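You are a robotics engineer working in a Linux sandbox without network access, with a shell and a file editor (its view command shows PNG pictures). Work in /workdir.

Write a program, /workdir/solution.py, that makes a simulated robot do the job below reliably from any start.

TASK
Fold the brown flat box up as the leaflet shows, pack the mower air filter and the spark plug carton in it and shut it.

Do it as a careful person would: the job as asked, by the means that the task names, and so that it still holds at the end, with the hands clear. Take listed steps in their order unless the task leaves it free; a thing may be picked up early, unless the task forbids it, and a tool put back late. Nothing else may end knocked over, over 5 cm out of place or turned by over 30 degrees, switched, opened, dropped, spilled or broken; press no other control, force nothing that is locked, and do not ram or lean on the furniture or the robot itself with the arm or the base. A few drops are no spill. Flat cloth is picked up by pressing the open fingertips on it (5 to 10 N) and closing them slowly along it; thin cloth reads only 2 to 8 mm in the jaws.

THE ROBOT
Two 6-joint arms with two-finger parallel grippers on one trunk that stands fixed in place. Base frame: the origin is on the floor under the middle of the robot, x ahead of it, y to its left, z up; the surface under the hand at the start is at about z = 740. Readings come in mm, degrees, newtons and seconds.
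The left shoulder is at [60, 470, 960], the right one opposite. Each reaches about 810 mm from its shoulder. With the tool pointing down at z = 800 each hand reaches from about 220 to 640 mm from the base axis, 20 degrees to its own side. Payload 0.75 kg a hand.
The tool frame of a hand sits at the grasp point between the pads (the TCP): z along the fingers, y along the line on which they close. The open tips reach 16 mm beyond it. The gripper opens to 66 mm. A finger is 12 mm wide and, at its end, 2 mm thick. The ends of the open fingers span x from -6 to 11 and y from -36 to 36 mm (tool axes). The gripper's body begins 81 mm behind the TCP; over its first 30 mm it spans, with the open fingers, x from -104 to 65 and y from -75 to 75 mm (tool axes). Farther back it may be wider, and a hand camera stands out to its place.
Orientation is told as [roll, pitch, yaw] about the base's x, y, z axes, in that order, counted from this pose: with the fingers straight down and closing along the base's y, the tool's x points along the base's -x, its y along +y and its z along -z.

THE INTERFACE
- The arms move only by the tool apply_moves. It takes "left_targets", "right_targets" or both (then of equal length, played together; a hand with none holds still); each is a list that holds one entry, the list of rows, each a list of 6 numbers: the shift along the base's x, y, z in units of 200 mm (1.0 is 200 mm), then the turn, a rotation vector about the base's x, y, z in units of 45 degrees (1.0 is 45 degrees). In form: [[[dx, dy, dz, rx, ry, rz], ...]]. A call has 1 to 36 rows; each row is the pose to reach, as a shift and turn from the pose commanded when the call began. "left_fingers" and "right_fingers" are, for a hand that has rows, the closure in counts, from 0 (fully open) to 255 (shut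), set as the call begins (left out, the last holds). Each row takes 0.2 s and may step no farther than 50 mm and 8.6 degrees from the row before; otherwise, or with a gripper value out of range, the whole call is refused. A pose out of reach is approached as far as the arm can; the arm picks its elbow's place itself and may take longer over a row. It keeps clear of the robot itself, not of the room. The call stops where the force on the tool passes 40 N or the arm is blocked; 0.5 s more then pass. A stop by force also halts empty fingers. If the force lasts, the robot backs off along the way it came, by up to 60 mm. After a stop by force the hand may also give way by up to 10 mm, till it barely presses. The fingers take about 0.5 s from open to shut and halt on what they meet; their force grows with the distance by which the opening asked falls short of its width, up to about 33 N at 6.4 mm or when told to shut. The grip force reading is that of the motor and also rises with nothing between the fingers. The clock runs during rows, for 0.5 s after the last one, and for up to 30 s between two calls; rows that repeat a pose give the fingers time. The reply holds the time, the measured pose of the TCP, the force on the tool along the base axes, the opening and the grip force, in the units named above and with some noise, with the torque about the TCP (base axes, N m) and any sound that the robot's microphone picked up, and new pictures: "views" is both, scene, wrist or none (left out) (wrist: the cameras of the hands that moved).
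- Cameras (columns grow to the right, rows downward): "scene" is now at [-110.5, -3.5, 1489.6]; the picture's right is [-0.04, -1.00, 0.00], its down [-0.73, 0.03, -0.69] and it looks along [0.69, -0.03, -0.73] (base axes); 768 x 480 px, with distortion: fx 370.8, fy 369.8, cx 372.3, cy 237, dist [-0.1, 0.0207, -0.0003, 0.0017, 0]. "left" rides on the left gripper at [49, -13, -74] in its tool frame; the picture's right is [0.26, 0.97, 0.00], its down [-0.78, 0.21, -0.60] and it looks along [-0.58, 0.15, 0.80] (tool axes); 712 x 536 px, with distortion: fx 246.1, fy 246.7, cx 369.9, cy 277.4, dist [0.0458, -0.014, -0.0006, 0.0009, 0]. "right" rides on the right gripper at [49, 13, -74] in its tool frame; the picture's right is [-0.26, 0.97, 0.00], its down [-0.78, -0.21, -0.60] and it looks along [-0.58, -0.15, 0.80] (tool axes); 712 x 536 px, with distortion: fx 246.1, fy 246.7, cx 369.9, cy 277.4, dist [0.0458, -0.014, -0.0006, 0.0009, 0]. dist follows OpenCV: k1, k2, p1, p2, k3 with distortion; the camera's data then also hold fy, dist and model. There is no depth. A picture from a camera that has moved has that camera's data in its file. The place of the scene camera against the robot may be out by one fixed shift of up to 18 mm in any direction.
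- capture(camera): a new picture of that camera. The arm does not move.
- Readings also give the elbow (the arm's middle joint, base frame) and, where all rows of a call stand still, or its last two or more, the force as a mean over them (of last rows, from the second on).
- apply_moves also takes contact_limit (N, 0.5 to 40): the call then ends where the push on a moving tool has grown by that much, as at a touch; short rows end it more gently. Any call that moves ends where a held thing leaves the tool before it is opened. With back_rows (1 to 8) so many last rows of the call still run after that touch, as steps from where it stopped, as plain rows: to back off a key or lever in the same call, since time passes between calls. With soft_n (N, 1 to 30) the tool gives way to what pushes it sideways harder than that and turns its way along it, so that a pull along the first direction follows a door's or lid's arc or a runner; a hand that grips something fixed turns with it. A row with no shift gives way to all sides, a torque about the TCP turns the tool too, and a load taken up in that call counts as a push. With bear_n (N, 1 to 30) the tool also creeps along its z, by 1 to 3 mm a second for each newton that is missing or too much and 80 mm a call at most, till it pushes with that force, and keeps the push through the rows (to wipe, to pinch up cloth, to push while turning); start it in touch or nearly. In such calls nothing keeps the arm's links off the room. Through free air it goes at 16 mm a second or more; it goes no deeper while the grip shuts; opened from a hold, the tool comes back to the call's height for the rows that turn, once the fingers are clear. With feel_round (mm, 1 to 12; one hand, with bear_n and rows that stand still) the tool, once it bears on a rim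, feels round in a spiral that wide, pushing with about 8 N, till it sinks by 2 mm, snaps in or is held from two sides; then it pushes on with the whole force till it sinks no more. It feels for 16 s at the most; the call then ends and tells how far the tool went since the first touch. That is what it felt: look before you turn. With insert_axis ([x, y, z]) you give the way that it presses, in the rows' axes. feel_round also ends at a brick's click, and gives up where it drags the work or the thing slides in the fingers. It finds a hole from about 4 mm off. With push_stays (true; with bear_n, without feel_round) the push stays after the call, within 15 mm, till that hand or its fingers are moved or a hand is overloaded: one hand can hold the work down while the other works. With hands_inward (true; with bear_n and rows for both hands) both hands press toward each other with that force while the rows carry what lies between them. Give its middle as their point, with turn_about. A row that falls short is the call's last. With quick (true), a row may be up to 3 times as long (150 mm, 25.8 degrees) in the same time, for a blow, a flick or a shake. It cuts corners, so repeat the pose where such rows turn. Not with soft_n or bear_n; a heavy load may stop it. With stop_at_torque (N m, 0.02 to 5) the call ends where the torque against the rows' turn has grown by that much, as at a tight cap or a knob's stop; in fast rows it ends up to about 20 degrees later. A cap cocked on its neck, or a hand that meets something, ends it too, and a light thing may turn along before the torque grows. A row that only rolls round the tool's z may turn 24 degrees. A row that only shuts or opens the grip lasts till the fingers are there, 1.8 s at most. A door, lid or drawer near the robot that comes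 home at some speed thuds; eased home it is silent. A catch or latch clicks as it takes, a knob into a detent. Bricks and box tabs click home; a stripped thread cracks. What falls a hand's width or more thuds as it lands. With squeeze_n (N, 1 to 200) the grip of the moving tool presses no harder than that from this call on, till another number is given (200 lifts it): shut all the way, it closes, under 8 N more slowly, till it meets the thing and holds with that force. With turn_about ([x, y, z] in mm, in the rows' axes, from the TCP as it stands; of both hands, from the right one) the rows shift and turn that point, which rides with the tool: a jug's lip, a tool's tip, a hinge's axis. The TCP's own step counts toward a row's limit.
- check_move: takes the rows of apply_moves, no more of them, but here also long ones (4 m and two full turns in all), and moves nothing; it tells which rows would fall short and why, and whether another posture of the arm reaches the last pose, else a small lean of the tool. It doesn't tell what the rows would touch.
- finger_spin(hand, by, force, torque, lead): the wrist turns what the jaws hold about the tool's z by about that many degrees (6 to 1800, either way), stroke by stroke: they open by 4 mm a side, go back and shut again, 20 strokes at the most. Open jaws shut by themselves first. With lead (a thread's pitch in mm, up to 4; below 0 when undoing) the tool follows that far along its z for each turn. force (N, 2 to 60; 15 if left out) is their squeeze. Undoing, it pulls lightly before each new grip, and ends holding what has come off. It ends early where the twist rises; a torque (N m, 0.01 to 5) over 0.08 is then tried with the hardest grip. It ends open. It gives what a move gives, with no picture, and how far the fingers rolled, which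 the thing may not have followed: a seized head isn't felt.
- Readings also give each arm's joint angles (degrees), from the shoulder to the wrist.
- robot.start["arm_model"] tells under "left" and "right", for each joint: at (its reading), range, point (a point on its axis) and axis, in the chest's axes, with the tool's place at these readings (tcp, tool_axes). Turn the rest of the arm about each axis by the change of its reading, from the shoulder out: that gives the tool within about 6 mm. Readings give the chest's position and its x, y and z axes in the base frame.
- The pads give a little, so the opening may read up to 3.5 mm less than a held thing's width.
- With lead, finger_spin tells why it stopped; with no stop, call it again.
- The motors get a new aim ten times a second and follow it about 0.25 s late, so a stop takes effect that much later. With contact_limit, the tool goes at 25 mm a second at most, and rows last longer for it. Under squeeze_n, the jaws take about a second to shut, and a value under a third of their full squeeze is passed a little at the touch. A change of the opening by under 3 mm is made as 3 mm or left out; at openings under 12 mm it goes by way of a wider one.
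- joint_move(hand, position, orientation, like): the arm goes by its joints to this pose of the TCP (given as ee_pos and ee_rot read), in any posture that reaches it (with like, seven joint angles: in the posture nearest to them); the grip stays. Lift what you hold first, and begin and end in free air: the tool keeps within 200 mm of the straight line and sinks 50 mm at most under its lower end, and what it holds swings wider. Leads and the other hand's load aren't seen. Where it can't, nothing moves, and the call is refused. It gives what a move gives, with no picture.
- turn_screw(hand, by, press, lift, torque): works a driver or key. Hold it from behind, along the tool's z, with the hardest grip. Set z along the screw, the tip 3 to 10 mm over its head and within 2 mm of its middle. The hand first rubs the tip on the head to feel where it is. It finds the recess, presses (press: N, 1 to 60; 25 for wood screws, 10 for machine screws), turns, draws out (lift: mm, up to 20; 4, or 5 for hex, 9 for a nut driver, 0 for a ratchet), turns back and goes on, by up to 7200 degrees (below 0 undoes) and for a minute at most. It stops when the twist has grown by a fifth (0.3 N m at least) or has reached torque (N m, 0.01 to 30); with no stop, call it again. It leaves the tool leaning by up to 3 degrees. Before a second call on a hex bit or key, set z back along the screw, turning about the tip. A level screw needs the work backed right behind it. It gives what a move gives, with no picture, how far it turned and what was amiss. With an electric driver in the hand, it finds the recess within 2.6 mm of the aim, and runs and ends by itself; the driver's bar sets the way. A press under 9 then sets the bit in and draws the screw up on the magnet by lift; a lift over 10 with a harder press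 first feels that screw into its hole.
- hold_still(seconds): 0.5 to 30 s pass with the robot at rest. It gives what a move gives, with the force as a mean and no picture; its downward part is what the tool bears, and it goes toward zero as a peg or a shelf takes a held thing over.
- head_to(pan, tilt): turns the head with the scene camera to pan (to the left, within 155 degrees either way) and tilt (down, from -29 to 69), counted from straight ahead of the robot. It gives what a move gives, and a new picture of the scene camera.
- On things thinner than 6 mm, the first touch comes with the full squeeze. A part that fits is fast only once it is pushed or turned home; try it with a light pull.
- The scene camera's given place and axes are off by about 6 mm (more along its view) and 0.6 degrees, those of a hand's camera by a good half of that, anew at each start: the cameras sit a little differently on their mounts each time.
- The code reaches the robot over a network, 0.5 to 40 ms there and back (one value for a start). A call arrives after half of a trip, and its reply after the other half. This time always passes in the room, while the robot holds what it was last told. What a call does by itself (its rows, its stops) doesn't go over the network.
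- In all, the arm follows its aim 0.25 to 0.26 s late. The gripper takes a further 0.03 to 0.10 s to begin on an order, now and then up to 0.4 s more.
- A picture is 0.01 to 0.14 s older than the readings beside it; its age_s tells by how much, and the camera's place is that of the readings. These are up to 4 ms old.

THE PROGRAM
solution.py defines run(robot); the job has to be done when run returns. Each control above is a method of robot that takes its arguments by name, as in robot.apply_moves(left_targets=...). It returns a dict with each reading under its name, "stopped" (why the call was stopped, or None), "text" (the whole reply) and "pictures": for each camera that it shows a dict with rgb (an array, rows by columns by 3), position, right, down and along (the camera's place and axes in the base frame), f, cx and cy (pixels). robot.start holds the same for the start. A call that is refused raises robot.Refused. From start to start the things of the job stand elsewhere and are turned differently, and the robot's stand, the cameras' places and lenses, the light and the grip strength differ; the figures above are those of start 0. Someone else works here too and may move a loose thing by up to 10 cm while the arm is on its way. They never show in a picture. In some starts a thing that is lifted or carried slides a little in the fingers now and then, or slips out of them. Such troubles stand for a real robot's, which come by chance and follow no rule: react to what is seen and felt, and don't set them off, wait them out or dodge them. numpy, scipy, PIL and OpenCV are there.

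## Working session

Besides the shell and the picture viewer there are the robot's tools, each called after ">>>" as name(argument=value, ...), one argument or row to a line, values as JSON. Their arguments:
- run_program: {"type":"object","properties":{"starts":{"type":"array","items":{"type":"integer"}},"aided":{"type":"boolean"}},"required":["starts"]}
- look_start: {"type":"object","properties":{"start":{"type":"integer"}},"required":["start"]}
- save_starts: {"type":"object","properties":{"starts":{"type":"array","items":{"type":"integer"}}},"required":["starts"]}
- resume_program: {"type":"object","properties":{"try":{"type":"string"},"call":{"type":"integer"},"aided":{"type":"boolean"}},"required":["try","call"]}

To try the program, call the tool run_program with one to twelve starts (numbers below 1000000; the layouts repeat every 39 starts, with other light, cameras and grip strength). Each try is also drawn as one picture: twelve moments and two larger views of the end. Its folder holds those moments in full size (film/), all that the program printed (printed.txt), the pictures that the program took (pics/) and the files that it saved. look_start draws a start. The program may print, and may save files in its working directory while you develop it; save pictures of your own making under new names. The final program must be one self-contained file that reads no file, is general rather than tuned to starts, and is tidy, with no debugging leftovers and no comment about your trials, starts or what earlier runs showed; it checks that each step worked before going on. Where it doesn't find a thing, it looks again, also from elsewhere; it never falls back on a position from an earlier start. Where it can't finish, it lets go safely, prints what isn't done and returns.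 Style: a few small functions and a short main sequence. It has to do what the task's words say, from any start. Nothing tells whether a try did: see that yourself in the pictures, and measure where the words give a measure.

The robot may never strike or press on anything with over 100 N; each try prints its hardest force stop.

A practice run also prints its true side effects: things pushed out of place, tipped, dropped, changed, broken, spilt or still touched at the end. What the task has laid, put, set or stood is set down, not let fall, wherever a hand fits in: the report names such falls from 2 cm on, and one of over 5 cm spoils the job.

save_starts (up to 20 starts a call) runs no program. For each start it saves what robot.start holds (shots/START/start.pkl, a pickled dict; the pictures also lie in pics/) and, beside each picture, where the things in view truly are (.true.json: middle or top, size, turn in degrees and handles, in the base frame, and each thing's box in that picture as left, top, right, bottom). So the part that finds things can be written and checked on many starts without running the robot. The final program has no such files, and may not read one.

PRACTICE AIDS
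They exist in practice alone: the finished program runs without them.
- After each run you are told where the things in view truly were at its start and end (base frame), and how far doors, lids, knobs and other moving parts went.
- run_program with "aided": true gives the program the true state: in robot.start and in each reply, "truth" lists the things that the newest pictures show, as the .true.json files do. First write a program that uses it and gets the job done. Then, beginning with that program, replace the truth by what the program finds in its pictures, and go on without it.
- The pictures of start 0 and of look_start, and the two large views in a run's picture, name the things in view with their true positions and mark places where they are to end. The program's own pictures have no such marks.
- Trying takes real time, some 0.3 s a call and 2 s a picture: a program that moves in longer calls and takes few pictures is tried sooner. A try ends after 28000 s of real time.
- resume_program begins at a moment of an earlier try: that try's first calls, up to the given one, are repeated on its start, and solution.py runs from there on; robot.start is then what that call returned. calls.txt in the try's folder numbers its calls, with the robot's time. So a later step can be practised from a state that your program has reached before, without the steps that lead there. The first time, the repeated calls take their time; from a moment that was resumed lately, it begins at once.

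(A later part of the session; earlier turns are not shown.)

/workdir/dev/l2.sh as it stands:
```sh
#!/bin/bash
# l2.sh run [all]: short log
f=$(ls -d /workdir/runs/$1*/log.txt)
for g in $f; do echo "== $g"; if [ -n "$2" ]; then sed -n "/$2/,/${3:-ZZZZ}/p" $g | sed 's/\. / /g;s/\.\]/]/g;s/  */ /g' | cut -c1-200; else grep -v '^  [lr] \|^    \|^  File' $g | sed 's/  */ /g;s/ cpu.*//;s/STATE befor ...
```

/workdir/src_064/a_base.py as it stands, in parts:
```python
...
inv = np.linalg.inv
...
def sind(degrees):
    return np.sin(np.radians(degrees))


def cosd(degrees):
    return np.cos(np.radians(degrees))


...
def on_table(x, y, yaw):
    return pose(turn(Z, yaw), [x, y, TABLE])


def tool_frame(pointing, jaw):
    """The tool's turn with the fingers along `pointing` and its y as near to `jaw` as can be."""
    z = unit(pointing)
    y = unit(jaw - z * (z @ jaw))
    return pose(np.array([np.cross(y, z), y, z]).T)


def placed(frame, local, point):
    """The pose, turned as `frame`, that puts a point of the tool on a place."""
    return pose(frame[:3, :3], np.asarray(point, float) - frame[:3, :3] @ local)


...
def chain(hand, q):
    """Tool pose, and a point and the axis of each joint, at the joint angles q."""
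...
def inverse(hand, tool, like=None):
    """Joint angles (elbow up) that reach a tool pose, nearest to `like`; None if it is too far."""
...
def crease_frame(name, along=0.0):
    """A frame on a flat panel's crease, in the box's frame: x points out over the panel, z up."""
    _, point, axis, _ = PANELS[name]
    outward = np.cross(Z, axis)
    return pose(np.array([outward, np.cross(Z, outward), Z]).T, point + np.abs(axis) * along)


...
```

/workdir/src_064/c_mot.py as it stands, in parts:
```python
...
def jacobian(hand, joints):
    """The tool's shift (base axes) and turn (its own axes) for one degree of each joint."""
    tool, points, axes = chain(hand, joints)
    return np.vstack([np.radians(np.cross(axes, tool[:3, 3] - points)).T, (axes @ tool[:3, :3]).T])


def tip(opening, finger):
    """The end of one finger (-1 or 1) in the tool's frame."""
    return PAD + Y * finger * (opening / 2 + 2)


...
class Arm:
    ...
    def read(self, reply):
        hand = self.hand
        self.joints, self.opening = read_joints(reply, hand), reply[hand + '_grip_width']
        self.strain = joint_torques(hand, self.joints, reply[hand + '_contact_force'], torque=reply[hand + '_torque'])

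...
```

View /workdir/tmp/v.png

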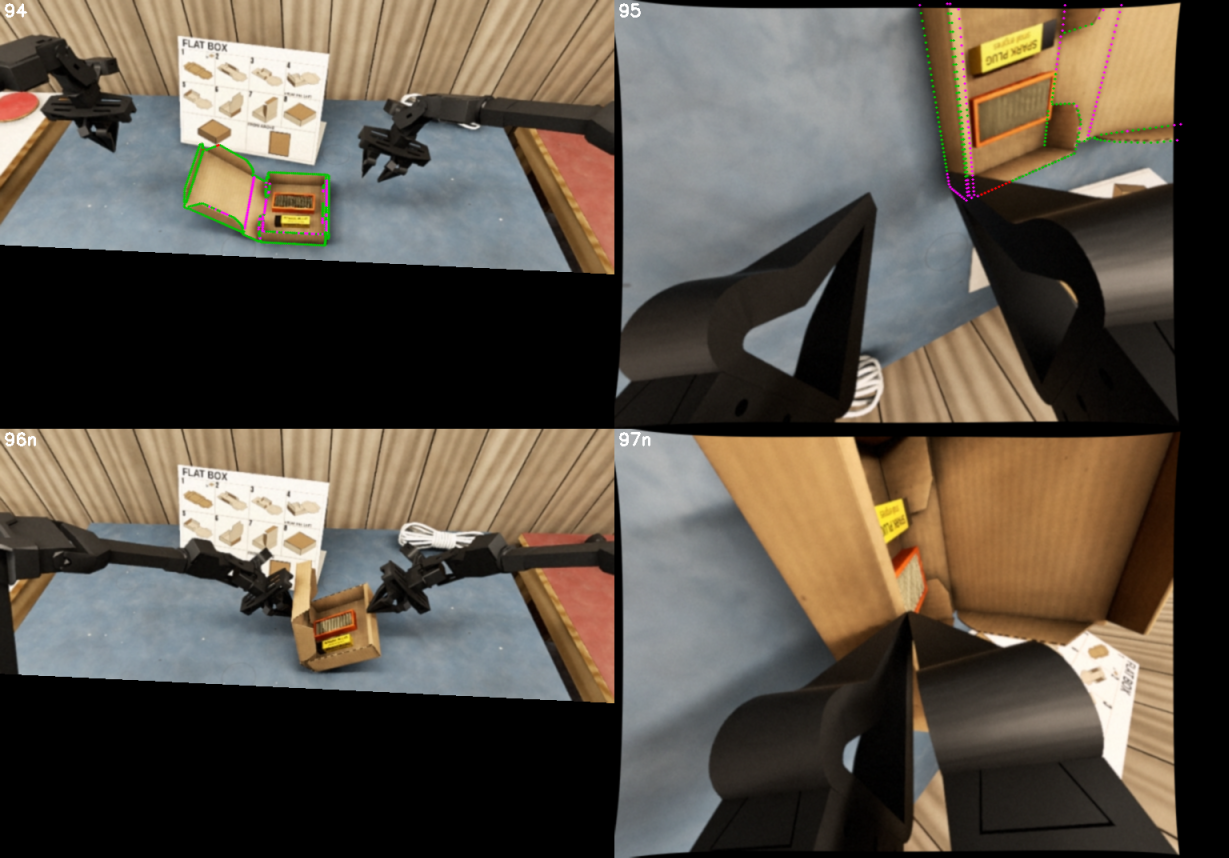

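```bash
cd /workdir && dev/l2.sh 065_start71 'before crease_lid' | awk '/STATE before pinch/{n++} n==1||n==8||n==9||n==10||n==11||n==13' | cut -c1-170
```

```text
STATE before pinch wing+ 221 41.3 148.33333333333334 0 call 438 clock 886.3 real 1241
 l [ 74 219 34] [137 219 31] e [-1 -2 1] P 0 F [ 1 -1 2] w 62.9 t 890 
 l [ 74 221 9] [137 221 5] e [-1 -0 -0] P 0 F [-0 0 2] w 62.9 t 892 
 l [ 74 221 4] [136 221 1] e [-1 0 1] P 0 F [-3 0 5] w 62.6 t 893 
 l [ 74 222 3] [136 221 0] e [-1 0 1] P 24 F [-1 0 21] w 62.1 t 895 
 l [ 79 221 3] [128 221 1] e [2 0 1] P 24 F [ 8 -2 11] w 49.7 g 8 t 896 wing+=1.2
 l [ 80 222 3] [118 223 16] e [ 3 2 -1] P 24 F [-5 3 37] w 40.0 t 898 B[331, 85, 742]1 wing+=0.2
 l [ 79 219 4] [117 219 17] e [ 4 -2 1] P 7 F [ 2 -0 5] w 40.5 t 903 B[330, 83, 742]1
 l [ 74 218 4] [137 218 21] e [-1 -3 1] P 7 F [-6 0 7] w 65.3 t 904 B[328, 81, 742]1
 l [ 86 220 24] [150 220 41] e [ 1 -1 1] P 0 F [-1 -0 -4] w 65.6 t 906 B[328, 82, 742]1
 l [ 38 219 175] [104 220 175] e [ 1 -2 5] P 0 F [ 7 -3 -1] w 65.6 t 908 
LOOK [54, 55] ok 283/6 246/10 [324.1 82 1.7] wing+=1 | TRUE B[328, 82, 742]1 cpu 1.6
STATE before pinch wing+ 221 41.3 148.33333333333334 6 call 555 clock 1109.1 real 1535
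 l [ 66 222 34] [131 223 33] e [-2 2 1] P 0 F [1 1 3] w 65.6 t 1113 
 l [ 67 221 8] [132 221 7] e [-1 -0 -0] P 0 F [-0 0 3] w 65.6 t 1115 
 l [ 66 221 4] [132 221 2] e [-1 0 1] P 0 F [-2 1 8] w 65.9 t 1116 
 l [ 66 221 3] [132 221 2] e [-1 0 0] P 21 F [ 1 -0 23] w 65.6 t 1118 
 l [ 67 221 3] [124 221 2] e [-1 -0 0] P 21 F [ 4 -0 15] w 57.0 g 9 t 1119 B[316, 86, 742]6
 l [ 70 221 3] [119 221 14] e [ 2 0 -0] P 21 F [-2 3 29] w 49.4 g 8 t 1121 wing+=48.6
 l [ 75 221 4] [111 221 21] e [ 5 -0 -0] P 21 F [-6 5 22] w 39.7 t 1122 B[314, 85, 742]6 wing+=60.2
 l [ 81 220 5] [106 221 25] e [12 -1 0] P 21 F [ 2 8 29] w 32.7 g 12 t 1124 B[313, 84, 742]7 wing+=67.9
 l [ 80 219 5] [101 220 30] e [14 -1 3] P 21 F [ 8 6 27] w 32.4 g 10 t 1126 wing+=79.6
 l [ 81 219 7] [ 99 220 30] e [14 -1 4] P 21 F [ 4 8 33] w 29.7 g 19 t 1127 wing+=82.2
 l [ 80 219 10] [ 97 220 31] e [13 -1 6] P 21 F [ 7 5 24] w 26.7 g 13 t 1132 wing+=85.5
 l [ 80 219 10] [ 97 220 31] e [13 -1 6] P 21 F [ 7 5 26] w 26.7 g 13 t 1133 
 l [ 76 213 11] [ 89 214 26] e [ 7 -7 4] P 7 F [-1 3 6] w 20.0 g 4 t 1139 B[308, 81, 742]6 wing+=100.7
 l [ 78 212 5] [105 212 27] e [ 5 -8 1] P 7 F [-5 -0 7] w 35.1 t 1140 B[309, 81, 742]6 wing+=71.9
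 l [ 81 215 4] [131 214 30] e [ 3 -5 1] P 7 F [-4 -1 6] w 56.2 t 1142 B[311, 84, 742]5 wing+=53.6
 l [ 82 218 4] [146 218 21] e [-2 -1 0] P 7 F [-4 2 3] w 65.9 t 1144 B[313, 87, 742]6
 l [ 80 222 26] [143 221 44] e [2 0 3] P 0 F [-1 1 -4] w 65.9 t 1145 B[313, 88, 742]6
 l [ 37 217 176] [103 218 176] e [ 0 -3 6] P 0 F [ 6 -3 -2] w 65.9 t 1148 
LOOK [68, 69] ok 259/3 209/14 [309.3 87.5 5.9] wing+=54 | TRUE B[313, 88, 742]6 cpu 1.5
STATE before pinch wing+ 221 41.3 148.33333333333334 6 call 576 clock 1147.5 real 1598
 l [ 54 225 32] [120 225 31] e [-0 4 -1] P 0 F [ 2 -1 2] w 65.9 t 1152 
 l [ 55 221 9] [121 221 8] e [1 0 1] P 0 F [ 2 -1 2] w 65.9 t 1153 
 l [ 54 221 4] [120 222 3] e [-0 0 1] P 0 F [ 1 -1 3] w 65.9 t 1154 
 l [ 55 222 3] [120 222 2] e [-0 1 1] P 25 F [ 6 -3 23] w 65.6 t 1156 
 l [ 55 222 3] [107 222 2] e [-2 1 0] P 25 F [ 3 -2 17] w 52.1 t 1158 wing+=59.0
 l [ 55 222 3] [ 97 222 12] e [-1 1 -0] P 25 F [-3 -2 25] w 43.2 t 1159 B[314, 88, 742]6 wing+=84.9
 l [ 57 222 4] [ 88 223 19] e [ 0 1 -1] P 25 F [-7 2 21] w 34.6 t 1161 B[315, 88, 742]6 wing+=107.5
 l [ 59 222 4] [ 83 222 22] e [ 3 1 -1] P 25 F [-5 2 28] w 29.7 t 1163 wing+=117.6
 l [ 62 222 4] [ 77 222 16] e [ 5 1 -2] P 25 F [-7 6 36] w 18.9 t 1164 wing+=136.4
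 l [ 60 223 5] [ 75 223 17] e [6 2 1] P 7 F [ 1 2 13] w 19.2 t 1178 B[313, 89, 742]6 wing+=135.0
 l [ 63 220 4] [ 93 220 22] e [2 0 0] P 7 F [-8 4 12] w 34.3 t 1180 B[316, 86, 742]6 wing+=103.5
 l [ 67 219 4] [118 219 26] e [0 0 1] P 7 F [-9 2 13] w 55.1 t 1181 B[319, 86, 742]6 wing+=82.6
 l [ 69 220 4] [133 219 21] e [-4 2 0] P 7 F [-6 2 7] w 65.9 t 1182 B[321, 87, 742]6
 l [ 65 221 25] [129 221 43] e [ 1 -0 2] P 0 F [-2 1 -5] w 65.9 t 1184 
 l [ 38 218 175] [104 219 175] e [ 1 -2 5] P 0 F [ 2 -1 -4] w 65.9 t 1186 
LOOK [70, 71] ok 285/4 235/16 [316.6 86.8 5.8] wing+=82 | TRUE B[321, 87, 742]6 cpu 1.5
STATE before pinch wing+ 221 41.3 148.33333333333334 6 call 594 clock 1186.4 real 1652
 l [ 46 224 34] [100 224 32] e [-2 3 1] P 0 F [ 2 -1 3] w 54.0 t 1190 
 l [ 48 222 9] [102 222 8] e [-1 1 -0] P 0 F [-0 -0 2] w 54.0 t 1192 
 l [ 47 223 4] [101 223 2] e [-2 2 1] P 0 F [-2 2 10] w 54.3 t 1193 
 l [ 47 223 3] [101 223 2] e [-2 2 0] P 25 F [-3 2 23] w 54.3 t 1195 
 l [ 47 223 3] [ 90 223 2] e [-2 2 0] P 25 F [-2 1 19] w 42.9 g 12 t 1196 wing+=90.1
 l [ 48 223 3] [ 89 224 12] e [-1 2 -0] P 25 F [-3 -2 22] w 42.4 t 1198 wing+=99.8
 l [ 52 223 4] [ 89 223 21] e [3 2 0] P 25 F [-6 0 17] w 40.0 t 1200 B[325, 87, 742]6 wing+=111.9
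 l [ 56 222 4] [ 84 222 25] e [ 6 1 -0] P 25 F [-5 4 28] w 35.1 t 1201 B[327, 86, 742]6 wing+=121.6
 l [ 59 222 4] [ 78 222 19] e [ 7 1 -2] P 25 F [-7 5 32] w 24.3 t 1202 wing+=139.9
STOP stopped in row 3 (left hand): the force on the tool passed its limit at 40 N (the readings are from after the stop); the commanded pose is now the mea
 l [ 60 222 5] [ 76 222 17] e [0 0 0] P 0 F [-3 1 10] w 20.8 t 1204 wing+=144.9
 l [ 56 219 4] [ 72 219 17] e [ 6 -2 0] P 7 F [ 2 4 15] w 20.5 t 1209 B[325, 83, 742]6 wing+=146.3
 l [ 54 218 4] [ 85 218 21] e [ 1 -2 0] P 7 F [ 0 -1 6] w 34.8 t 1210 B[324, 82, 742]6 wing+=113.6
 l [ 52 218 4] [104 218 24] e [-4 -1 -0] P 7 F [-5 2 6] w 55.9 t 1212 B[323, 82, 742]6 wing+=84.9
 l [ 51 219 4] [115 219 19] e [-9 0 -1] P 7 F [-4 0 5] w 65.9 t 1213 B[323, 83, 742]6
 l [ 53 222 26] [117 222 41] e [-5 1 1] P 0 F [-1 1 -5] w 65.9 t 1215 B[323, 84, 742]6
 l [ 37 219 174] [103 219 173] e [-0 -2 3] P 0 F [-1 0 -4] w 65.9 t 1217 
LOOK [72, 73] ok 282/7 237/14 [318.7 84.1 6.7] wing+=84 | TRUE B[323, 84, 742]6 cpu 1.4
STATE before pinch wing+ 221 41.3 153.33333333333334 6 call 613 clock 1217.1 real 1697
 l [ 49 221 35] [100 221 35] e [-1 0 2] P 0 F [ 1 -1 2] w 51.0 t 1221 
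 l [ 50 221 9] [101 222 8] e [0 1 0] P 0 F [ 0 -1 2] w 51.0 t 1223 
 l [ 49 222 4] [100 223 3] e [-1 1 1] P 0 F [-2 3 10] w 51.3 t 1224 
 l [ 49 222 3] [100 222 2] e [-1 1 0] P 25 F [ 1 -0 23] w 51.0 t 1226 
 l [ 49 222 3] [ 90 223 2] e [-1 1 0] P 25 F [ 1 -1 18] w 41.0 g 12 t 1227 wing+=90.5
STOP stopped in row 4 (left hand): the force on the tool passed its limit at 48 N (the readings are from after the stop); the commanded pose is now the mea
 l [ 46 223 5] [ 93 223 11] e [0 0 0] P 0 F [-4 4 2] w 47.5 t 1228 B[322, 84, 742]7 wing+=85.1
 l [ 47 223 4] [ 96 224 13] e [-0 3 0] P 7 F [ 5 -3 3] w 49.7 t 1234 B[321, 84, 742]7
 l [ 50 224 4] [110 224 17] e [-5 2 -0] P 7 F [-7 2 9] w 61.0 t 1235 B[324, 85, 742]7
 l [ 53 225 4] [117 225 19] e [-5 3 -1] P 7 F [-7 2 12] w 65.9 t 1236 B[327, 86, 742]7
 l [ 56 226 24] [120 226 39] e [-3 5 -1] P 0 F [-1 1 -5] w 65.9 t 1238 B[327, 87, 742]7
 l [ 36 220 172] [102 221 172] e [-1 -1 2] P 0 F [-1 0 -5] w 65.9 t 1240 
LOOK [74, 75] ok 284/10 254/5 [322.7 86.8 7 ] wing+=84 | TRUE B[327, 87, 742]7 cpu 1.4
STATE before pinch wing+ 221 41.3 163.33333333333334 6 call 641 clock 1262.8 real 1750
 l [ 49 221 33] [100 222 32] e [-0 0 0] P 0 F [ 1 -1 2] w 51.0 t 1267 
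 l [ 49 221 10] [100 222 9] e [-1 0 1] P 0 F [ 1 -1 4] w 51.0 t 1268 
 l [ 47 222 4] [ 99 222 2] e [-2 1 1] P 0 F [-2 1 10] w 51.3 t 1270 
 l [ 48 223 3] [ 99 222 2] e [-2 1 0] P 25 F [-1 2 26] w 51.3 t 1272 
 l [ 48 223 3] [ 90 222 2] e [-2 1 -0] P 25 F [ 1 -0 19] w 42.1 g 13 t 1273 wing+=91.4
STOP stopped in row 4 (left hand): the force on the tool passed its limit at 48 N (the readings are from after the stop); the commanded pose is now the mea
 l [ 44 223 5] [ 92 223 10] e [0 0 0] P 0 F [-5 3 1] w 48.6 t 1274 B[327, 85, 742]7 wing+=84.9
 l [ 47 222 4] [ 95 222 13] e [-3 1 -0] P 7 F [ 2 -3 6] w 49.1 t 1279 B[328, 85, 742]7
 l [ 50 222 3] [108 222 17] e [-1 1 -0] P 7 F [-5 1 21] w 60.5 t 1280 B[329, 85, 742]7
 l [ 50 222 4] [113 222 20] e [-2 1 -0] P 7 F [-2 -3 12] w 65.9 t 1281 
 l [ 53 226 18] [117 226 33] e [-5 5 -6] P 0 F [-0 0 -5] w 65.6 t 1283 B[329, 86, 742]7
 l [ 37 218 174] [103 218 174] e [-0 -3 4] P 0 F [ 1 0 -5] w 65.6 t 1286 
LOOK [78, 79] ok 278/8 248/18 [324.7 85.6 7.3] wing+=84 | TRUE B[329, 86, 742]7 cpu 1.5
```

```bash
cd /workdir && dev/l2.sh 065_start60 'before crease_lid' | awk '/STATE before pinch/{n++} n==5||n==6||n==7||n==10' | cut -c1-170 | grep -v '^ File\|~~\|^ [a-z_]*[(:]'
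```

```text
STATE before pinch wing+ 221 41.3 148.33333333333334 6 call 520 clock 1050.6 real 1441
 l [ 48 221 33] [113 221 32] e [-1 -0 -0] P 0 F [ 2 -2 3] w 65.7 t 1055 
 l [ 48 221 9] [113 221 7] e [-1 -0 -0] P 0 F [-0 -0 3] w 65.7 t 1056 
 l [ 47 222 3] [113 222 2] e [-1 1 0] P 0 F [-3 1 3] w 65.7 t 1058 
 l [ 48 222 2] [114 221 1] e [-0 1 -1] P 25 F [ 4 -2 19] w 65.7 t 1060 
 l [ 49 221 2] [100 221 1] e [-2 0 -1] P 25 F [ 2 -3 14] w 51.5 t 1061 wing+=66.4
 l [ 50 222 2] [ 91 222 11] e [-1 1 -1] P 25 F [-6 0 26] w 42.8 g 3 t 1062 B[315, 88, 742]4 wing+=91.5
 l [ 50 221 3] [ 86 221 19] e [ 1 0 -1] P 25 F [-6 -1 18] w 39.5 t 1064 B[315, 89, 742]4 wing+=106.1
STOP stopped in row 4 (left hand): the force on the tool passed its limit at 43 N (the readings are from after the stop); the commanded pose is now the mea
 l [ 53 221 3] [ 84 220 21] e [0 0 0] P 0 F [-3 -0 7] w 35.8 t 1065 B[317, 88, 742]4 wing+=113.3
 l [ 54 220 3] [ 82 220 23] e [ 5 -1 -1] P 7 F [ 6 0 10] w 34.4 t 1070 B[312, 85, 742]7 wing+=97.5
 l [ 53 219 3] [ 92 219 24] e [-0 -2 -1] P 7 F [-6 3 12] w 44.4 t 1072 B[311, 85, 742]7 wing+=77.4
 l [ 53 219 3] [107 220 23] e [-4 -2 -1] P 7 F [-4 -0 7] w 58.2 t 1073 B[310, 85, 742]7 wing+=65.3
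 l [ 54 221 3] [119 222 18] e [-7 -0 -1] P 7 F [-8 3 10] w 65.9 t 1075 B[312, 87, 742]7
 l [ 56 220 24] [120 221 40] e [-2 -0 0] P 0 F [ 1 -1 -5] w 65.9 t 1076 B[312, 88, 742]7
 l [ 40 218 175] [106 218 175] e [ 3 -3 5] P 0 F [ 2 -1 -3] w 65.9 t 1079 
LOOK [67, 68] ok 280/14 220/15 [315.8 85.1 6.4] wing+=65 | TRUE B[312, 88, 742]7 cpu 1.5
STATE before pinch wing+ 221 41.3 153.33333333333334 6 call 537 clock 1078.7 real 1475
 l [ 47 221 35] [113 221 33] e [-1 -0 1] P 0 F [1 0 3] w 65.9 t 1083 
 l [ 48 221 9] [114 222 8] e [-0 0 0] P 0 F [ 1 -1 2] w 65.9 t 1084 
 l [ 48 222 2] [114 222 1] e [-1 1 -1] P 0 F [0 0 4] w 65.9 t 1086 
 l [ 48 222 2] [114 222 1] e [-1 1 -1] P 25 F [-1 -0 16] w 65.9 t 1088 
 l [ 49 222 2] [100 222 1] e [-3 1 -1] P 25 F [-0 -1 18] w 50.8 t 1089 B[313, 88, 742]7 wing+=68.6
 l [ 49 222 2] [ 91 222 11] e [-2 1 -1] P 25 F [-5 -1 27] w 42.7 t 1090 wing+=92.4
 l [ 50 221 3] [ 86 221 19] e [ 0 0 -1] P 25 F [-4 2 17] w 39.5 t 1092 B[314, 88, 742]7 wing+=107.3
STOP stopped in row 4 (left hand): the force on the tool passed its limit at 41 N (the readings are from after the stop); the commanded pose is now the mea
 l [ 52 221 3] [ 83 220 21] e [0 0 0] P 0 F [-1 -1 6] w 35.8 t 1094 B[315, 87, 742]7 wing+=114.5
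 l [ 53 219 3] [ 81 220 23] e [ 4 -1 -1] P 7 F [ 6 -1 7] w 34.7 t 1098 B[311, 84, 742]9 wing+=100.7
 l [ 53 219 3] [ 93 219 24] e [-0 -2 -1] P 7 F [-7 3 12] w 44.7 t 1100 B[311, 83, 742]9 wing+=81.0
 l [ 54 219 3] [109 219 24] e [-4 -2 -1] P 7 F [-6 0 7] w 58.5 t 1101 B[311, 84, 742]9 wing+=66.0
 l [ 57 221 3] [121 222 18] e [-6 -0 -1] P 7 F [-4 0 6] w 65.9 t 1103 B[313, 86, 742]9
 l [ 57 220 25] [121 221 41] e [-2 -0 1] P 0 F [ 0 1 -5] w 65.9 t 1104 B[313, 87, 742]9
 l [ 37 220 173] [103 221 174] e [ 0 -1 4] P 0 F [ 1 -0 -4] w 65.9 t 1107 
LOOK [69, 70] ok 297/15 219/6 [316.9 84.3 8.3] wing+=66 | TRUE B[313, 87, 742]9 cpu 1.6
STATE before pinch wing+ 221 41.3 158.33333333333334 6 call 554 clock 1106.7 real 1515
 l [ 47 221 33] [113 222 32] e [-1 1 0] P 0 F [ 0 -2 3] w 65.9 t 1111 
 l [ 48 222 10] [114 222 8] e [0 1 1] P 0 F [0 0 2] w 65.9 t 1113 
 l [ 49 221 3] [115 221 2] e [1 0 0] P 0 F [1 0 3] w 65.9 t 1114 
 l [ 49 222 2] [114 222 1] e [ 0 1 -1] P 25 F [ 4 -2 17] w 65.4 t 1116 
 l [ 49 222 2] [100 222 1] e [-2 1 -1] P 25 F [ 2 -3 15] w 50.4 t 1117 B[314, 87, 742]9 wing+=67.9
 l [ 49 221 3] [ 91 221 11] e [-1 0 -1] P 25 F [-4 -1 24] w 42.6 t 1119 wing+=91.8
 l [ 49 221 3] [ 86 221 20] e [-0 0 -1] P 25 F [-6 -0 18] w 40.0 t 1120 wing+=105.0
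STOP stopped in row 5 (left hand): the force on the tool passed its limit at 40 N (the readings are from after the stop); the commanded pose is now the mea
 l [ 52 220 3] [ 82 220 22] e [0 0 0] P 0 F [-1 -2 4] w 35.1 t 1122 B[315, 86, 742]9 wing+=113.7
 l [ 53 220 3] [ 81 220 23] e [ 4 -1 -1] P 7 F [ 4 1 12] w 34.2 t 1127 B[313, 85, 742]10 wing+=107.9
 l [ 53 219 3] [ 93 219 25] e [ 0 -2 -1] P 7 F [-7 5 13] w 45.2 t 1128 wing+=87.7
 l [ 56 220 3] [111 221 24] e [-1 -1 -1] P 7 F [-6 4 5] w 59.4 t 1129 B[314, 86, 742]9 wing+=66.2
 l [ 57 223 3] [121 224 18] e [-5 1 -1] P 7 F [-5 2 4] w 65.9 t 1131 B[315, 88, 742]10
 l [ 58 222 24] [122 223 40] e [-1 1 0] P 0 F [ 0 0 -6] w 65.9 t 1132 
 l [ 38 218 175] [104 219 175] e [ 1 -3 5] P 0 F [ 2 1 -4] w 65.9 t 1135 
LOOK [71, 72] ok 295/19 219/7 [318.3 85.6 9.1] wing+=66 | TRUE B[315, 88, 742]10 cpu 1.5
```

```bash
cd /workdir && sed -n '598,602p;617,621p' runs/065_start71/calls.txt | cut -c1-400; cat dev/dbg2.py | head -30; tail -40 runs/065_start60/log.txt | cut -c1-200 | grep -v '^    \|File'
```

```text
598 1195.1 s apply_moves
599 1196.2 s apply_moves
600 1197.9 s apply_moves
601 1199.7 s apply_moves
602 1201.4 s apply_moves
617 1225.9 s apply_moves
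618 1227.0 s apply_moves
619 1228.3 s apply_moves
620 1231.8 s hold_still
621 1233.5 s apply_moves
import sys,pickle,os,json,glob,time
for f in os.environ.get('PARTS','a_base b_vis c_mot d_cal e_items').split(): exec(open(f'/workdir/src/{f}.py').read())
np.set_printoptions(precision=1,suppress=True,linewidth=200)
def overlay(view,camera,folds,scale=1):
    im=cv2.resize(np.clip(view.rgb[...,::-1],0,255).astype(np.uint8),None,fx=scale,fy=scale,interpolation=cv2.INTER_CUBIC)
    if camera is None: return im
    e=visible_edges(view,camera,folds);sc=support(view,e)[:,0]
    for p,s in zip(e.pixels,sc): cv2.circle(im,tuple(int(v) for v in ((p+0.5)*scale-0.5)*16),16,(0,0,255) if s<0 else (0,200,0) if s>.4 else (255,0,255),-1,cv2.LINE_AA,4)
    return im
def sheet(ims,cols=2,name='/workdir/tmp/v.png',sc=1):
    h=max(i.shape[0] for i in ims);w=max(i.shape[1] for i in ims)
    ims=[cv2.copyMakeBorder(i,0,h-i.shape[0],0,w-i.shape[1],0) for i in ims]
    while len(ims)%cols: ims.append(ims[0]*0)
    a=np.vstack([np.hstack(ims[i:i+cols]) for i in range(0,len(ims),cols)])
    cv2.imwrite(name,cv2.resize(a,None,fx=sc,fy=sc,interpolation=cv2.INTER_AREA))
  l [ 52. 221.   3.] [ 61. 221.   9.] e [ 3.  0. -2.] P 25 F [-2.  5. 30.] w 10.1 t 1193 wing+=165.8
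  l [ 50. 221.   3.] [ 58. 221.   9.] e [ 1.  1. -1.] P 7 F [-2.  3. 12.] w 10.2 t 1208 B[325, 88, 742]1
  l [ 50. 221.   3.] [ 75. 221.  17.] e [ 1. -1. -1.] P 7 F [-6.  3. 13.] w 29.1 t 1209 B[325, 87, 742]1 wing+=126.5
Traceback (most recent call last):
<run_path>.Trouble: the left arm cannot follow its path at [390. 304. 767.]

STATE before end call 610 clock 1209.0 real 1651
PEEK [77]  
```

```bash
cd /workdir && cat > tmp/q.py <<'E'
exec(open('/workdir/dev/dbg2.py').read())
for c in [(330,85,0),(315,87,10),(322,84,7),(330,20,0),(350,0,0),(330,-30,0),(330,85,-8)]:
    print(c)
    box=on_table(*c);crease=box@crease_frame('wing+',221)
    like=None
    for lean in (-1,11.5,24,35,49):
        T=crease@placed(tool_frame([sind(lean),0,-cosd(lean)],X),tip(40,-1),[-40,0,1.5])
        q=inverse('left',T,like);like=q
        J=jacobian('left',q)
        _,pts,ax=chain('left',q);Jg=np.vstack([np.cross(ax,T[:3,3]-pts).T/1000,ax.T])
        G=inv(Jg.T)[:3]
        print('  ',lean,q.round(),'N per Nm',np.linalg.norm(G,axis=0).round(1))
E
python3 tmp/q.py
```

```text
(330, 85, 0)
   -1 [ 26.  29. 113.   1.  39. -64.] N per Nm [2.6 3.3 4.3 0.1 3.4 2.6]
   11.5 [ 30.  24. 123. -14.  24. -48.] N per Nm [2.9 3.5 4.  2.3 3.5 4.4]
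   24 [ 34.  22. 132. -64.  15.   5.] N per Nm [ 3.3  3.8  3.8 13.4  2.1 14.1]
   35 [  38.   22.  138. -113.   23.   57.] N per Nm [ 3.7  4.1  3.7 10.3  2.  10. ]
   49 [  45.   28.  144. -129.   43.   81.] N per Nm [4.2 4.4 3.6 5.9 2.9 5.2]
(315, 87, 10)
   -1 [ 28.  23. 126.   1.  32. -53.] N per Nm [3.  3.6 3.9 0.1 3.7 3. ]
   11.5 [ 34.  19. 133. -23.  21. -25.] N per Nm [3.4 3.9 3.8 4.1 3.7 5.9]
   24 [ 41.  18. 140. -71.  20.  29.] N per Nm [ 3.8  4.2  3.7 11.6  1.9 12.2]
   35 [ 48.  20. 144. -98.  30.  62.] N per Nm [4.2 4.5 3.6 9.  1.3 9.2]
   49 [  58.   27.  147. -107.   47.   83.] N per Nm [4.5 4.7 3.6 6.3 1.5 6.2]
(322, 84, 7)
   -1 [ 28.  25. 121.   1.  35. -56.] N per Nm [2.9 3.5 4.  0.1 3.5 2.8]
   11.5 [ 33.  21. 130. -20.  22. -32.] N per Nm [3.2 3.7 3.8 3.4 3.6 5.3]
   24 [ 39.  19. 137. -70.  18.  22.] N per Nm [ 3.6  4.   3.7 11.9  2.  12.5]
   35 [  45.   21.  142. -102.   28.   60.] N per Nm [4.  4.3 3.6 9.3 1.5 9.3]
   49 [  54.   27.  146. -114.   46.   82.] N per Nm [4.4 4.6 3.6 6.2 1.9 6. ]
(330, 20, 0)
   -1 [ 34.  33. 105.   1.  43. -56.] N per Nm [2.4 3.3 4.5 0.1 3.3 2.4]
   11.5 [ 38.  28. 115. -15.  29. -39.] N per Nm [2.7 3.4 4.2 1.7 3.3 3.7]
   24 [ 43.  26. 123. -51.  21.  -1.] N per Nm [2.9 3.5 4.  7.3 2.6 8.2]
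   35 [ 48.  26. 129. -89.  25.  42.] N per Nm [3.2 3.7 3.9 8.5 1.4 8.8]
   49 [  54.   30.  133. -111.   41.   70.] N per Nm [3.5 3.9 3.8 5.6 1.7 5.6]
(350, 0, 0)
   -1 [ 35.  36.  98.   1.  47. -56.] N per Nm [2.3 3.3 4.8 0.1 3.3 2.2]
   11.5 [ 39.  31. 108. -13.  33. -41.] N per Nm [2.5 3.3 4.4 1.3 3.3 3.3]
   24 [ 43.  29. 116. -44.  23.  -7.] N per Nm [2.7 3.4 4.2 5.6 2.7 6.7]
   35 [ 48.  29. 122. -82.  25.  33.] N per Nm [2.9 3.5 4.  7.8 1.5 8.3]
   49 [  53.   32.  127. -108.   39.   64.] N per Nm [3.2 3.6 3.9 5.5 1.5 5.6]
(330, -30, 0)
   -1 [ 40.  37.  97.   1.  47. -51.] N per Nm [2.3 3.3 4.9 0.1 3.3 2.2]
   11.5 [ 44.  32. 106. -14.  34. -35.] N per Nm [2.4 3.3 4.5 1.3 3.3 3.2]
   24 [ 49.  30. 114. -44.  26.  -4.] N per Nm [2.7 3.4 4.2 4.8 2.7 5.9]
   35 [ 53.  30. 120. -75.  28.  31.] N per Nm [2.8 3.4 4.1 6.5 1.7 7.2]
   49 [ 59.  33. 124. -99.  41.  60.] N per Nm [3.  3.6 4.  5.1 1.3 5.4]
(330, 85, -8)
   -1 [ 26.  33. 105.   0.  43. -73.] N per Nm [2.4 3.3 4.5 0.1 3.3 2.4]
   11.5 [ 28.  27. 116.  -9.  26. -62.] N per Nm [2.7 3.4 4.2 1.5 3.4 3.8]
   24 [ 31.  24. 126. -51.  12. -19.] N per Nm [ 3.1  3.6  3.9 13.9  2.6 14.8]
   35 [  34.   24.  134. -124.   17.   56.] N per Nm [ 3.4  3.9  3.8 11.8  2.4 11.3]
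   49 [  38.   28.  140. -144.   40.   81.] N per Nm [3.9 4.2 3.7 5.5 3.5 4.1]
```

```bash
cd /workdir && dev/l2.sh 065_start44 'before raise_front' 'call 578' | cut -c1-210 | grep -v '^STOP.*left the tool' | head -90
```

```text
== /workdir/runs/065_start44/log.txt
STATE before raise_front call 395 clock 797.6 real 1083
 l [85 22 63] [112 21 61] e [ 1 -1 2] P 0 F [ 1 -1 2] w 26.8 t 800 
 l [80 16 32] [107 16 29] e [-1 1 -0] P 0 F [-5 4 1] w 26.8 t 802 
 l [94 14 31] [96 14 31] e [ 0 -1 0] P 0 F [-5 3 2] w 2.2 g 22 t 803 
 r [ 60 -202 3] [ 60 -187 21] e [ 0 -1 -0] P 0 F [-4 -2 2] w 23.9 t 808 B[305, 93, 742]0
 l [92 16 47] [94 16 46] e [-1 0 -2] P 0 F [-0 0 -4] w 1.8 g 33 t 810 B[303, 96, 750]0t4 side+=79.7
 r [ 62 -170 3] [ 62 -154 21] e [ 2 -0 -0] P 0 F [-3 -4 3] w 24.1 t 812 B[304, 96, 751]0t5
 l [92 17 31] [94 17 31] e [-2 2 -0] P 18 F [-1 1 17] w 2.0 g 34 t 814 B[301, 98, 741]-1 front=4.3 rim=2.3 inner=1.8 side+=82.9
 r [ 64 -77 90] [ 64 -62 108] e [ 4 -2 -1] P 0 F [-4 -6 2] w 24.1 t 818 front=86.6 rim=7.0 inner=6.0 front ear+=89.0 side-=83.4 front ear-=89.0
 r [ 61 -173 93] [ 61 -158 111] e [ 1 0 -2] P 0 F [ 4 4 -4] w 23.9 t 832 front=49.8 rim=1.4 inner=1.4 front ear+=86.9 front ear-=88.4
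 l [92 17 31] [94 17 31] e [-1 2 0] P 0 F [-7 6 4] w 1.8 g 33 t 833 
 l [81 17 32] [105 17 30] e [-1 2 -0] P 0 F [-1 0 -1] w 23.8 t 835 B[302, 97, 742]-1
 l [ 87 27 110] [111 27 108] e [ 0 0 -1] P 0 F [ 0 -1 -4] w 23.8 t 837 
 r [ 3 -183 143] [ 3 -161 151] e [ 3 -2 -3] P 0 F [ 2 -0 -4] w 23.9 t 840 
LOOK [50, 51] ok 255/1 156/9 [307.5 98.8 -0.7] front=51 | TRUE B[302, 97, 742]-1 !!front ear+=87 !!front ear-=88 cpu 1.1
STATE before slide_box 310 95 call 412 clock 839.6 real 1148
 l [ 2 33 34] e [ 2 -2 1] P 0 F [-3 2 3] w 0.0 t 844 
 l [-0 35 9] e [-0 -0 -0] P 0 F [-4 2 4] w 0.0 t 846 
 l [ 2 33 7] e [ 2 -2 3] P 0 F [-3 2 7] w 0.0 t 847 B[302, 97, 741]-1
 l [ 3 33 6] e [ 3 -2 3] P 20 F [ 2 -1 18] w 0.0 t 849 
 l [ 4 33 6] e [ 4 -2 3] P 20 F [-1 1 22] w 0.0 t 850 
 r [ 2 -181 148] [ 2 -158 156] e [2 0 2] P 0 F [ 4 6 -1] w 23.9 t 851 
LOOK [52, 53] ok 222/0 136/3 [307.4 98.6 -0.6] | TRUE B[302, 97, 741]-1 !!front ear+=87 !!front ear-=88 cpu 0.2
STATE before push_over call 420 clock 850.7 real 1160
 r [ -0 -215 7] [ -0 -184 50] e [-0 1 0] P 0 F [-2 -1 2] w 52.9 t 855 
 r [ 3 -90 36] [ 3 -67 83] e [ 3 -2 1] P 0 F [-1 -8 5] w 52.9 t 860 front=92.1 rim=13.2 inner=10.4 front ear+=105.9 front ear-=107.0
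 r [ 2 -89 34] [ 3 -59 72] e [ 2 -3 -1] P 6 F [ 1 -3 2] w 49.3 t 861 rim=35.0 inner=12.6 side-=82.8
 r [ 2 -92 35] [ 2 -55 59] e [ 2 -6 -0] P 10 F [ -5 -13 11] w 44.5 t 864 B[302, 98, 741]-1 rim=59.8 inner=18.5 front ear+=103.0 front ear-=104.1
 r [ -0 -91 35] [ -0 -73 88] e [-0 1 1] P 0 F [1 2 2] w 55.4 t 867 front=77.1 rim=36.1 inner=7.1 front ear+=87.3 front ear-=88.4
 r [ 0 -86 33] [ 0 -57 80] e [ 0 -1 -2] P 0 F [-0 -2 -5] w 55.3 t 868 front=88.2 rim=39.2 front ear+=90.5 front ear-=90.5
 r [ -1 -89 32] [ -0 -59 58] e [-0 -3 -2] P 10 F [ 1 -1 6] w 39.2 t 871 front=91.1 rim=63.1 inner=13.7 side+=84.1 front ear+=98.8 side-=84.1 front ear-=98.8
 r [ -1 -89 33] [ -1 -70 50] e [-1 -3 -2] P 24 F [ 0 -2 17] w 25.4 g 4 t 873 front=88.4 rim=97.5 inner=11.6 side+=90.0 front ear+=89.5 side-=90.0 front ear-=89.5
 r [ -1 -91 31] [ -1 -51 41] e [-1 -5 -4] P 12 F [-3 -8 7] w 41.0 t 882 front=90.5 inner=14.6
 r [ 0 -88 32] [ 0 -47 31] e [ 0 -2 -1] P 12 F [-3 -8 7] w 41.0 t 884 rim=98.5 inner=28.6 front ear+=90.1 front ear-=90.1
 l [ 2 32 47] e [-2 1 -4] P 0 F [ 4 -3 -4] w 0.0 t 886 
 l [ 4 33 115] e [2 1 5] P 0 F [-0 -0 -5] w 0.0 t 888 
 l [ 27 305 245] e [2 3 1] P 0 F [ 1 0 -4] w 0.0 t 893 inner=29.5
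 r [ -0 -84 20] [ 0 -46 20] e [-0 -0 0] P 9 F [-2 -5 5] w 38.3 t 895 B[302, 96, 741]-1 inner=38.8
 r [ -5 -90 5] [ -4 -61 4] e [-4 -7 -9] P 9 F [2 7 2] w 29.5 t 897 B[299, 90, 741]-1 rim=97.7 inner=57.1
STATE before seat_inner_wall call 439 clock 897.0 real 1235
 r [ -4 -88 4] [ -4 -79 4] e [-4 -5 -9] P 3 F [ 2 7 -2] w 8.5 g 16 t 898 B[299, 93, 742]-1 front=89.9 rim=71.0 inner=109.1 side+=89.2 side-=89.4
 r [ -4 -88 4] [ -4 -79 4] e [-4 -5 -9] P 5 F [ 2 7 -1] w 8.5 g 16 t 899 B[299, 92, 742]-1
 r [ -4 -88 4] [ -4 -79 4] e [-4 -5 -9] P 25 F [-3 -6 32] w 8.5 g 16 t 901 rim=71.9 inner=108.2
 r [ -3 -87 4] [ -3 -78 4] e [-3 -4 -9] P 0 F [-0 -0 1] w 8.5 g 16 t 906 B[300, 94, 742]0
 r [ -3 -108 4] [ -3 -58 4] e [ 0 -0 -0] P 0 F [1 2 1] w 49.9 t 907 B[300, 99, 741]0 rim=76.9 inner=102.0
 r [ -4 -106 48] [ -4 -56 47] e [-0 -3 -6] P 0 F [-1 -1 -4] w 49.9 t 909 B[300, 98, 742]0
 r [ -0 -77 82] e [-0 1 -1] P 0 F [0 1 2] w 0.0 t 914 B[268, 111, 742]1 front=53.1 rim=53.8 inner=61.5 side+=86.1 front ear+=85.6 front ear-=88.4
 r [ -2 -77 59] e [-2 0 -0] P 0 F [-2 -3 1] w 0.0 t 916 B[269, 111, 742]1
 r [ -3 -76 54] e [-2 2 1] P 0 F [-3 -4 3] w 0.0 t 917 
 r [ -2 -79 50] e [-2 -2 -3] P 22 F [ 0 -2 17] w 0.0 t 919 B[269, 111, 744]1t2 front=48.5 rim=66.9 inner=49.9 back=-1.5 side+=87.5 front ear+=84.8
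 r [ -3 -80 93] e [-3 -2 -5] P 0 F [-0 1 -3] w 0.0 t 921 B[269, 112, 742]1 front=43.8 rim=58.1 inner=53.1 back=-0.1 side+=83.5 front ear+=84.2
 r [ 52 -77 91] e [1 1 8] P 0 F [-2 -2 2] w 0.0 t 923 
 r [ 49 -77 60] e [-1 1 1] P 0 F [1 0 2] w 0.0 t 926 
 r [ 49 -77 53] e [-1 0 0] P 0 F [-2 -3 3] w 0.0 t 928 inner=54.0
 r [ 45 -90 31] e [ -4 -12 -22] P 22 F [ 2 -1 4] w 0.0 t 929 B[268, 118, 743]0t1 front=13.4 rim=67.7 inner=71.2 back=-1.4 side+=84.2 front ear+=84.8
 r [ 48 -80 91] e [-2 -3 -7] P 0 F [-1 0 -4] w 0.0 t 931 B[268, 117, 742]0 front=29.7 rim=58.0 inner=62.8 back=-0.1 side+=82.7 front ear+=86.0
 r [-30 -75 92] e [-0 3 9] P 0 F [-0 0 3] w 0.0 t 934 
 r [-31 -78 58] e [-1 -1 -1] P 0 F [-4 -4 2] w 0.0 t 937 
 r [-30 -76 54] e [0 1 1] P 0 F [-1 -2 2] w 0.0 t 938 
 r [-34 -90 33] e [ -4 -12 -19] P 22 F [1 1 4] w 0.0 t 940 front=13.1 rim=63.7 inner=70.6 front ear+=85.4
 r [-31 -80 92] e [-1 -2 -6] P 0 F [-1 -0 -4] w 0.0 t 942 front=28.7 rim=58.0 inner=62.8
 r [ 5 -79 176] e [ 5 -1 6] P 0 F [-3 -8 -1] w 0.0 t 945 
 r [ -2 -169 150] e [-2 1 0] P 0 F [ 4 6 -1] w 0.0 t 947 side-=88.8
LOOK [54, 55] BAD 80/92 74/54 [275.5 82.7 0.6] front=74 rim=58 inner=48 | TRUE B[268, 117, 742]0 !!inner=63 !!front ear+=85 !!front=29 !!front ear-=88 cpu 5.8
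LOOK [54, 55] ok 151/1 105/35 [274.1 119 -0 ] front=90 rim=32 inner=50 | TRUE B[268, 117, 742]0 !!inner=63 !!rim=58 !!front ear+=85 !!front=29 !!front ear-=88 cpu 5.4
 r [ 61 -516 250] e [-1 3 6] P 0 F [5 1 0] w 0.0 t 962 
STATE before slide_box 310 95 call 471 clock 962.4 real 1334
 l [85 21 61] [110 21 58] e [ 0 -2 -1] P 0 F [ 1 -1 2] w 25.9 t 968 
 l [82 15 33] [108 15 31] e [1 0 1] P 0 F [-1 2 3] w 25.9 t 969 
 l [93 15 30] [95 15 30] e [-0 0 -1] P 0 F [-0 1 4] w 2.0 g 33 t 970 B[267, 117, 742]0 side+=84.5 side-=89.7
 l [130 -9 30] [131 -9 30] e [ 0 0 -0] P 0 F [-7 5 0] w 1.8 g 32 t 973 B[303, 94, 742]-1 side+=83.5 side-=85.1
 l [84 16 31] [107 16 29] e [ 1 1 -1] P 0 F [-4 4 2] w 23.8 t 975 
 l [ 88 28 109] [111 28 106] e [ 1 1 -3] P 0 F [-1 0 -4] w 23.8 t 977 
 l [ 87 27 171] [110 27 168] e [ 0 0 -1] P 0 F [-1 -0 -4] w 23.8 t 979 
LOOK [56, 57] ok 186/6 96/32 [310.9 95.3 -0.2] | TRUE B[303, 94, 742]-1 !!front ear+=85 !!inner=63 !!front=29 !!rim=58 !!front ear-=88 cpu 0.2
 l [ 2 34 34] e [ 2 -1 1] P 0 F [-4 3 3] w 0.0 t 982 
 l [ 1 34 9] e [ 1 -0 0] P 0 F [-2 1 4] w 0.0 t 985 
 l [ 2 34 6] e [ 2 -1 3] P 0 F [-3 3 7] w 0.0 t 986 B[303, 94, 741]-1
 l [ 2 34 6] e [ 2 -1 3] P 20 F [ 2 -0 18] w 0.0 t 988 
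 l [ 3 34 6] e [ 3 -1 3] P 20 F [-1 1 21] w 0.0 t 989 
 r [ 0 -171 148] e [ 0 -1 -2] P 0 F [-3 -5 1] w 0.0 t 993 
LOOK [58, 59] ok 148/7 101/44 [309 94.5 -0.4] | TRUE B[303, 94, 741]-1 !!front ear+=85 !!inner=63 !!front ear-=88 !!rim=58 !!front=29 cpu 0.2
STATE before push_over call 490 clock 992.9 real 1384
 r [ -0 -215 6] [ -0 -184 50] e [-0 1 -1] P 0 F [ 2 2 -4] w 53.3 t 998 
 r [ 5 -81 55] [ 4 -61 103] e [ 4 6 20] P 0 F [-4 -8 18] w 51.3 t 1003 B[304, 97, 741]0 front=78.2 rim=78.2 inner=26.8 side+=89.1 front ear+=125.1 side-=89.0 front ear-=122.2
 r [ 5 -81 55] [ 5 -53 94] e [ 4 4 20] P 6 F [-3 -7 16] w 47.9 t 1004 rim=77.2 inner=28.3 front ear+=122.9 front ear-=113.1
 r [ 6 -82 54] [ 6 -46 79] e [ 5 3 19] P 10 F [-2 -9 21] w 43.6 t 1006 front=76.4 rim=84.8 inner=22.3 side+=90.6 front ear+=118.1 side-=90.0 front ear-=107.5
 r [ 6 -85 55] [ 6 -70 106] e [ 6 5 20] P 0 F [ 1 -1 16] w 53.5 t 1010 front=73.1 rim=83.4 inner=27.8 front ear+=106.8 front ear-=97.3
 r [ 6 -79 55] [ 6 -52 103] e [ 6 5 20] P 0 F [-2 -6 9] w 54.4 t 1012 front=79.9 rim=80.8 side+=92.0 front ear+=110.9 front ear-=100.6
```

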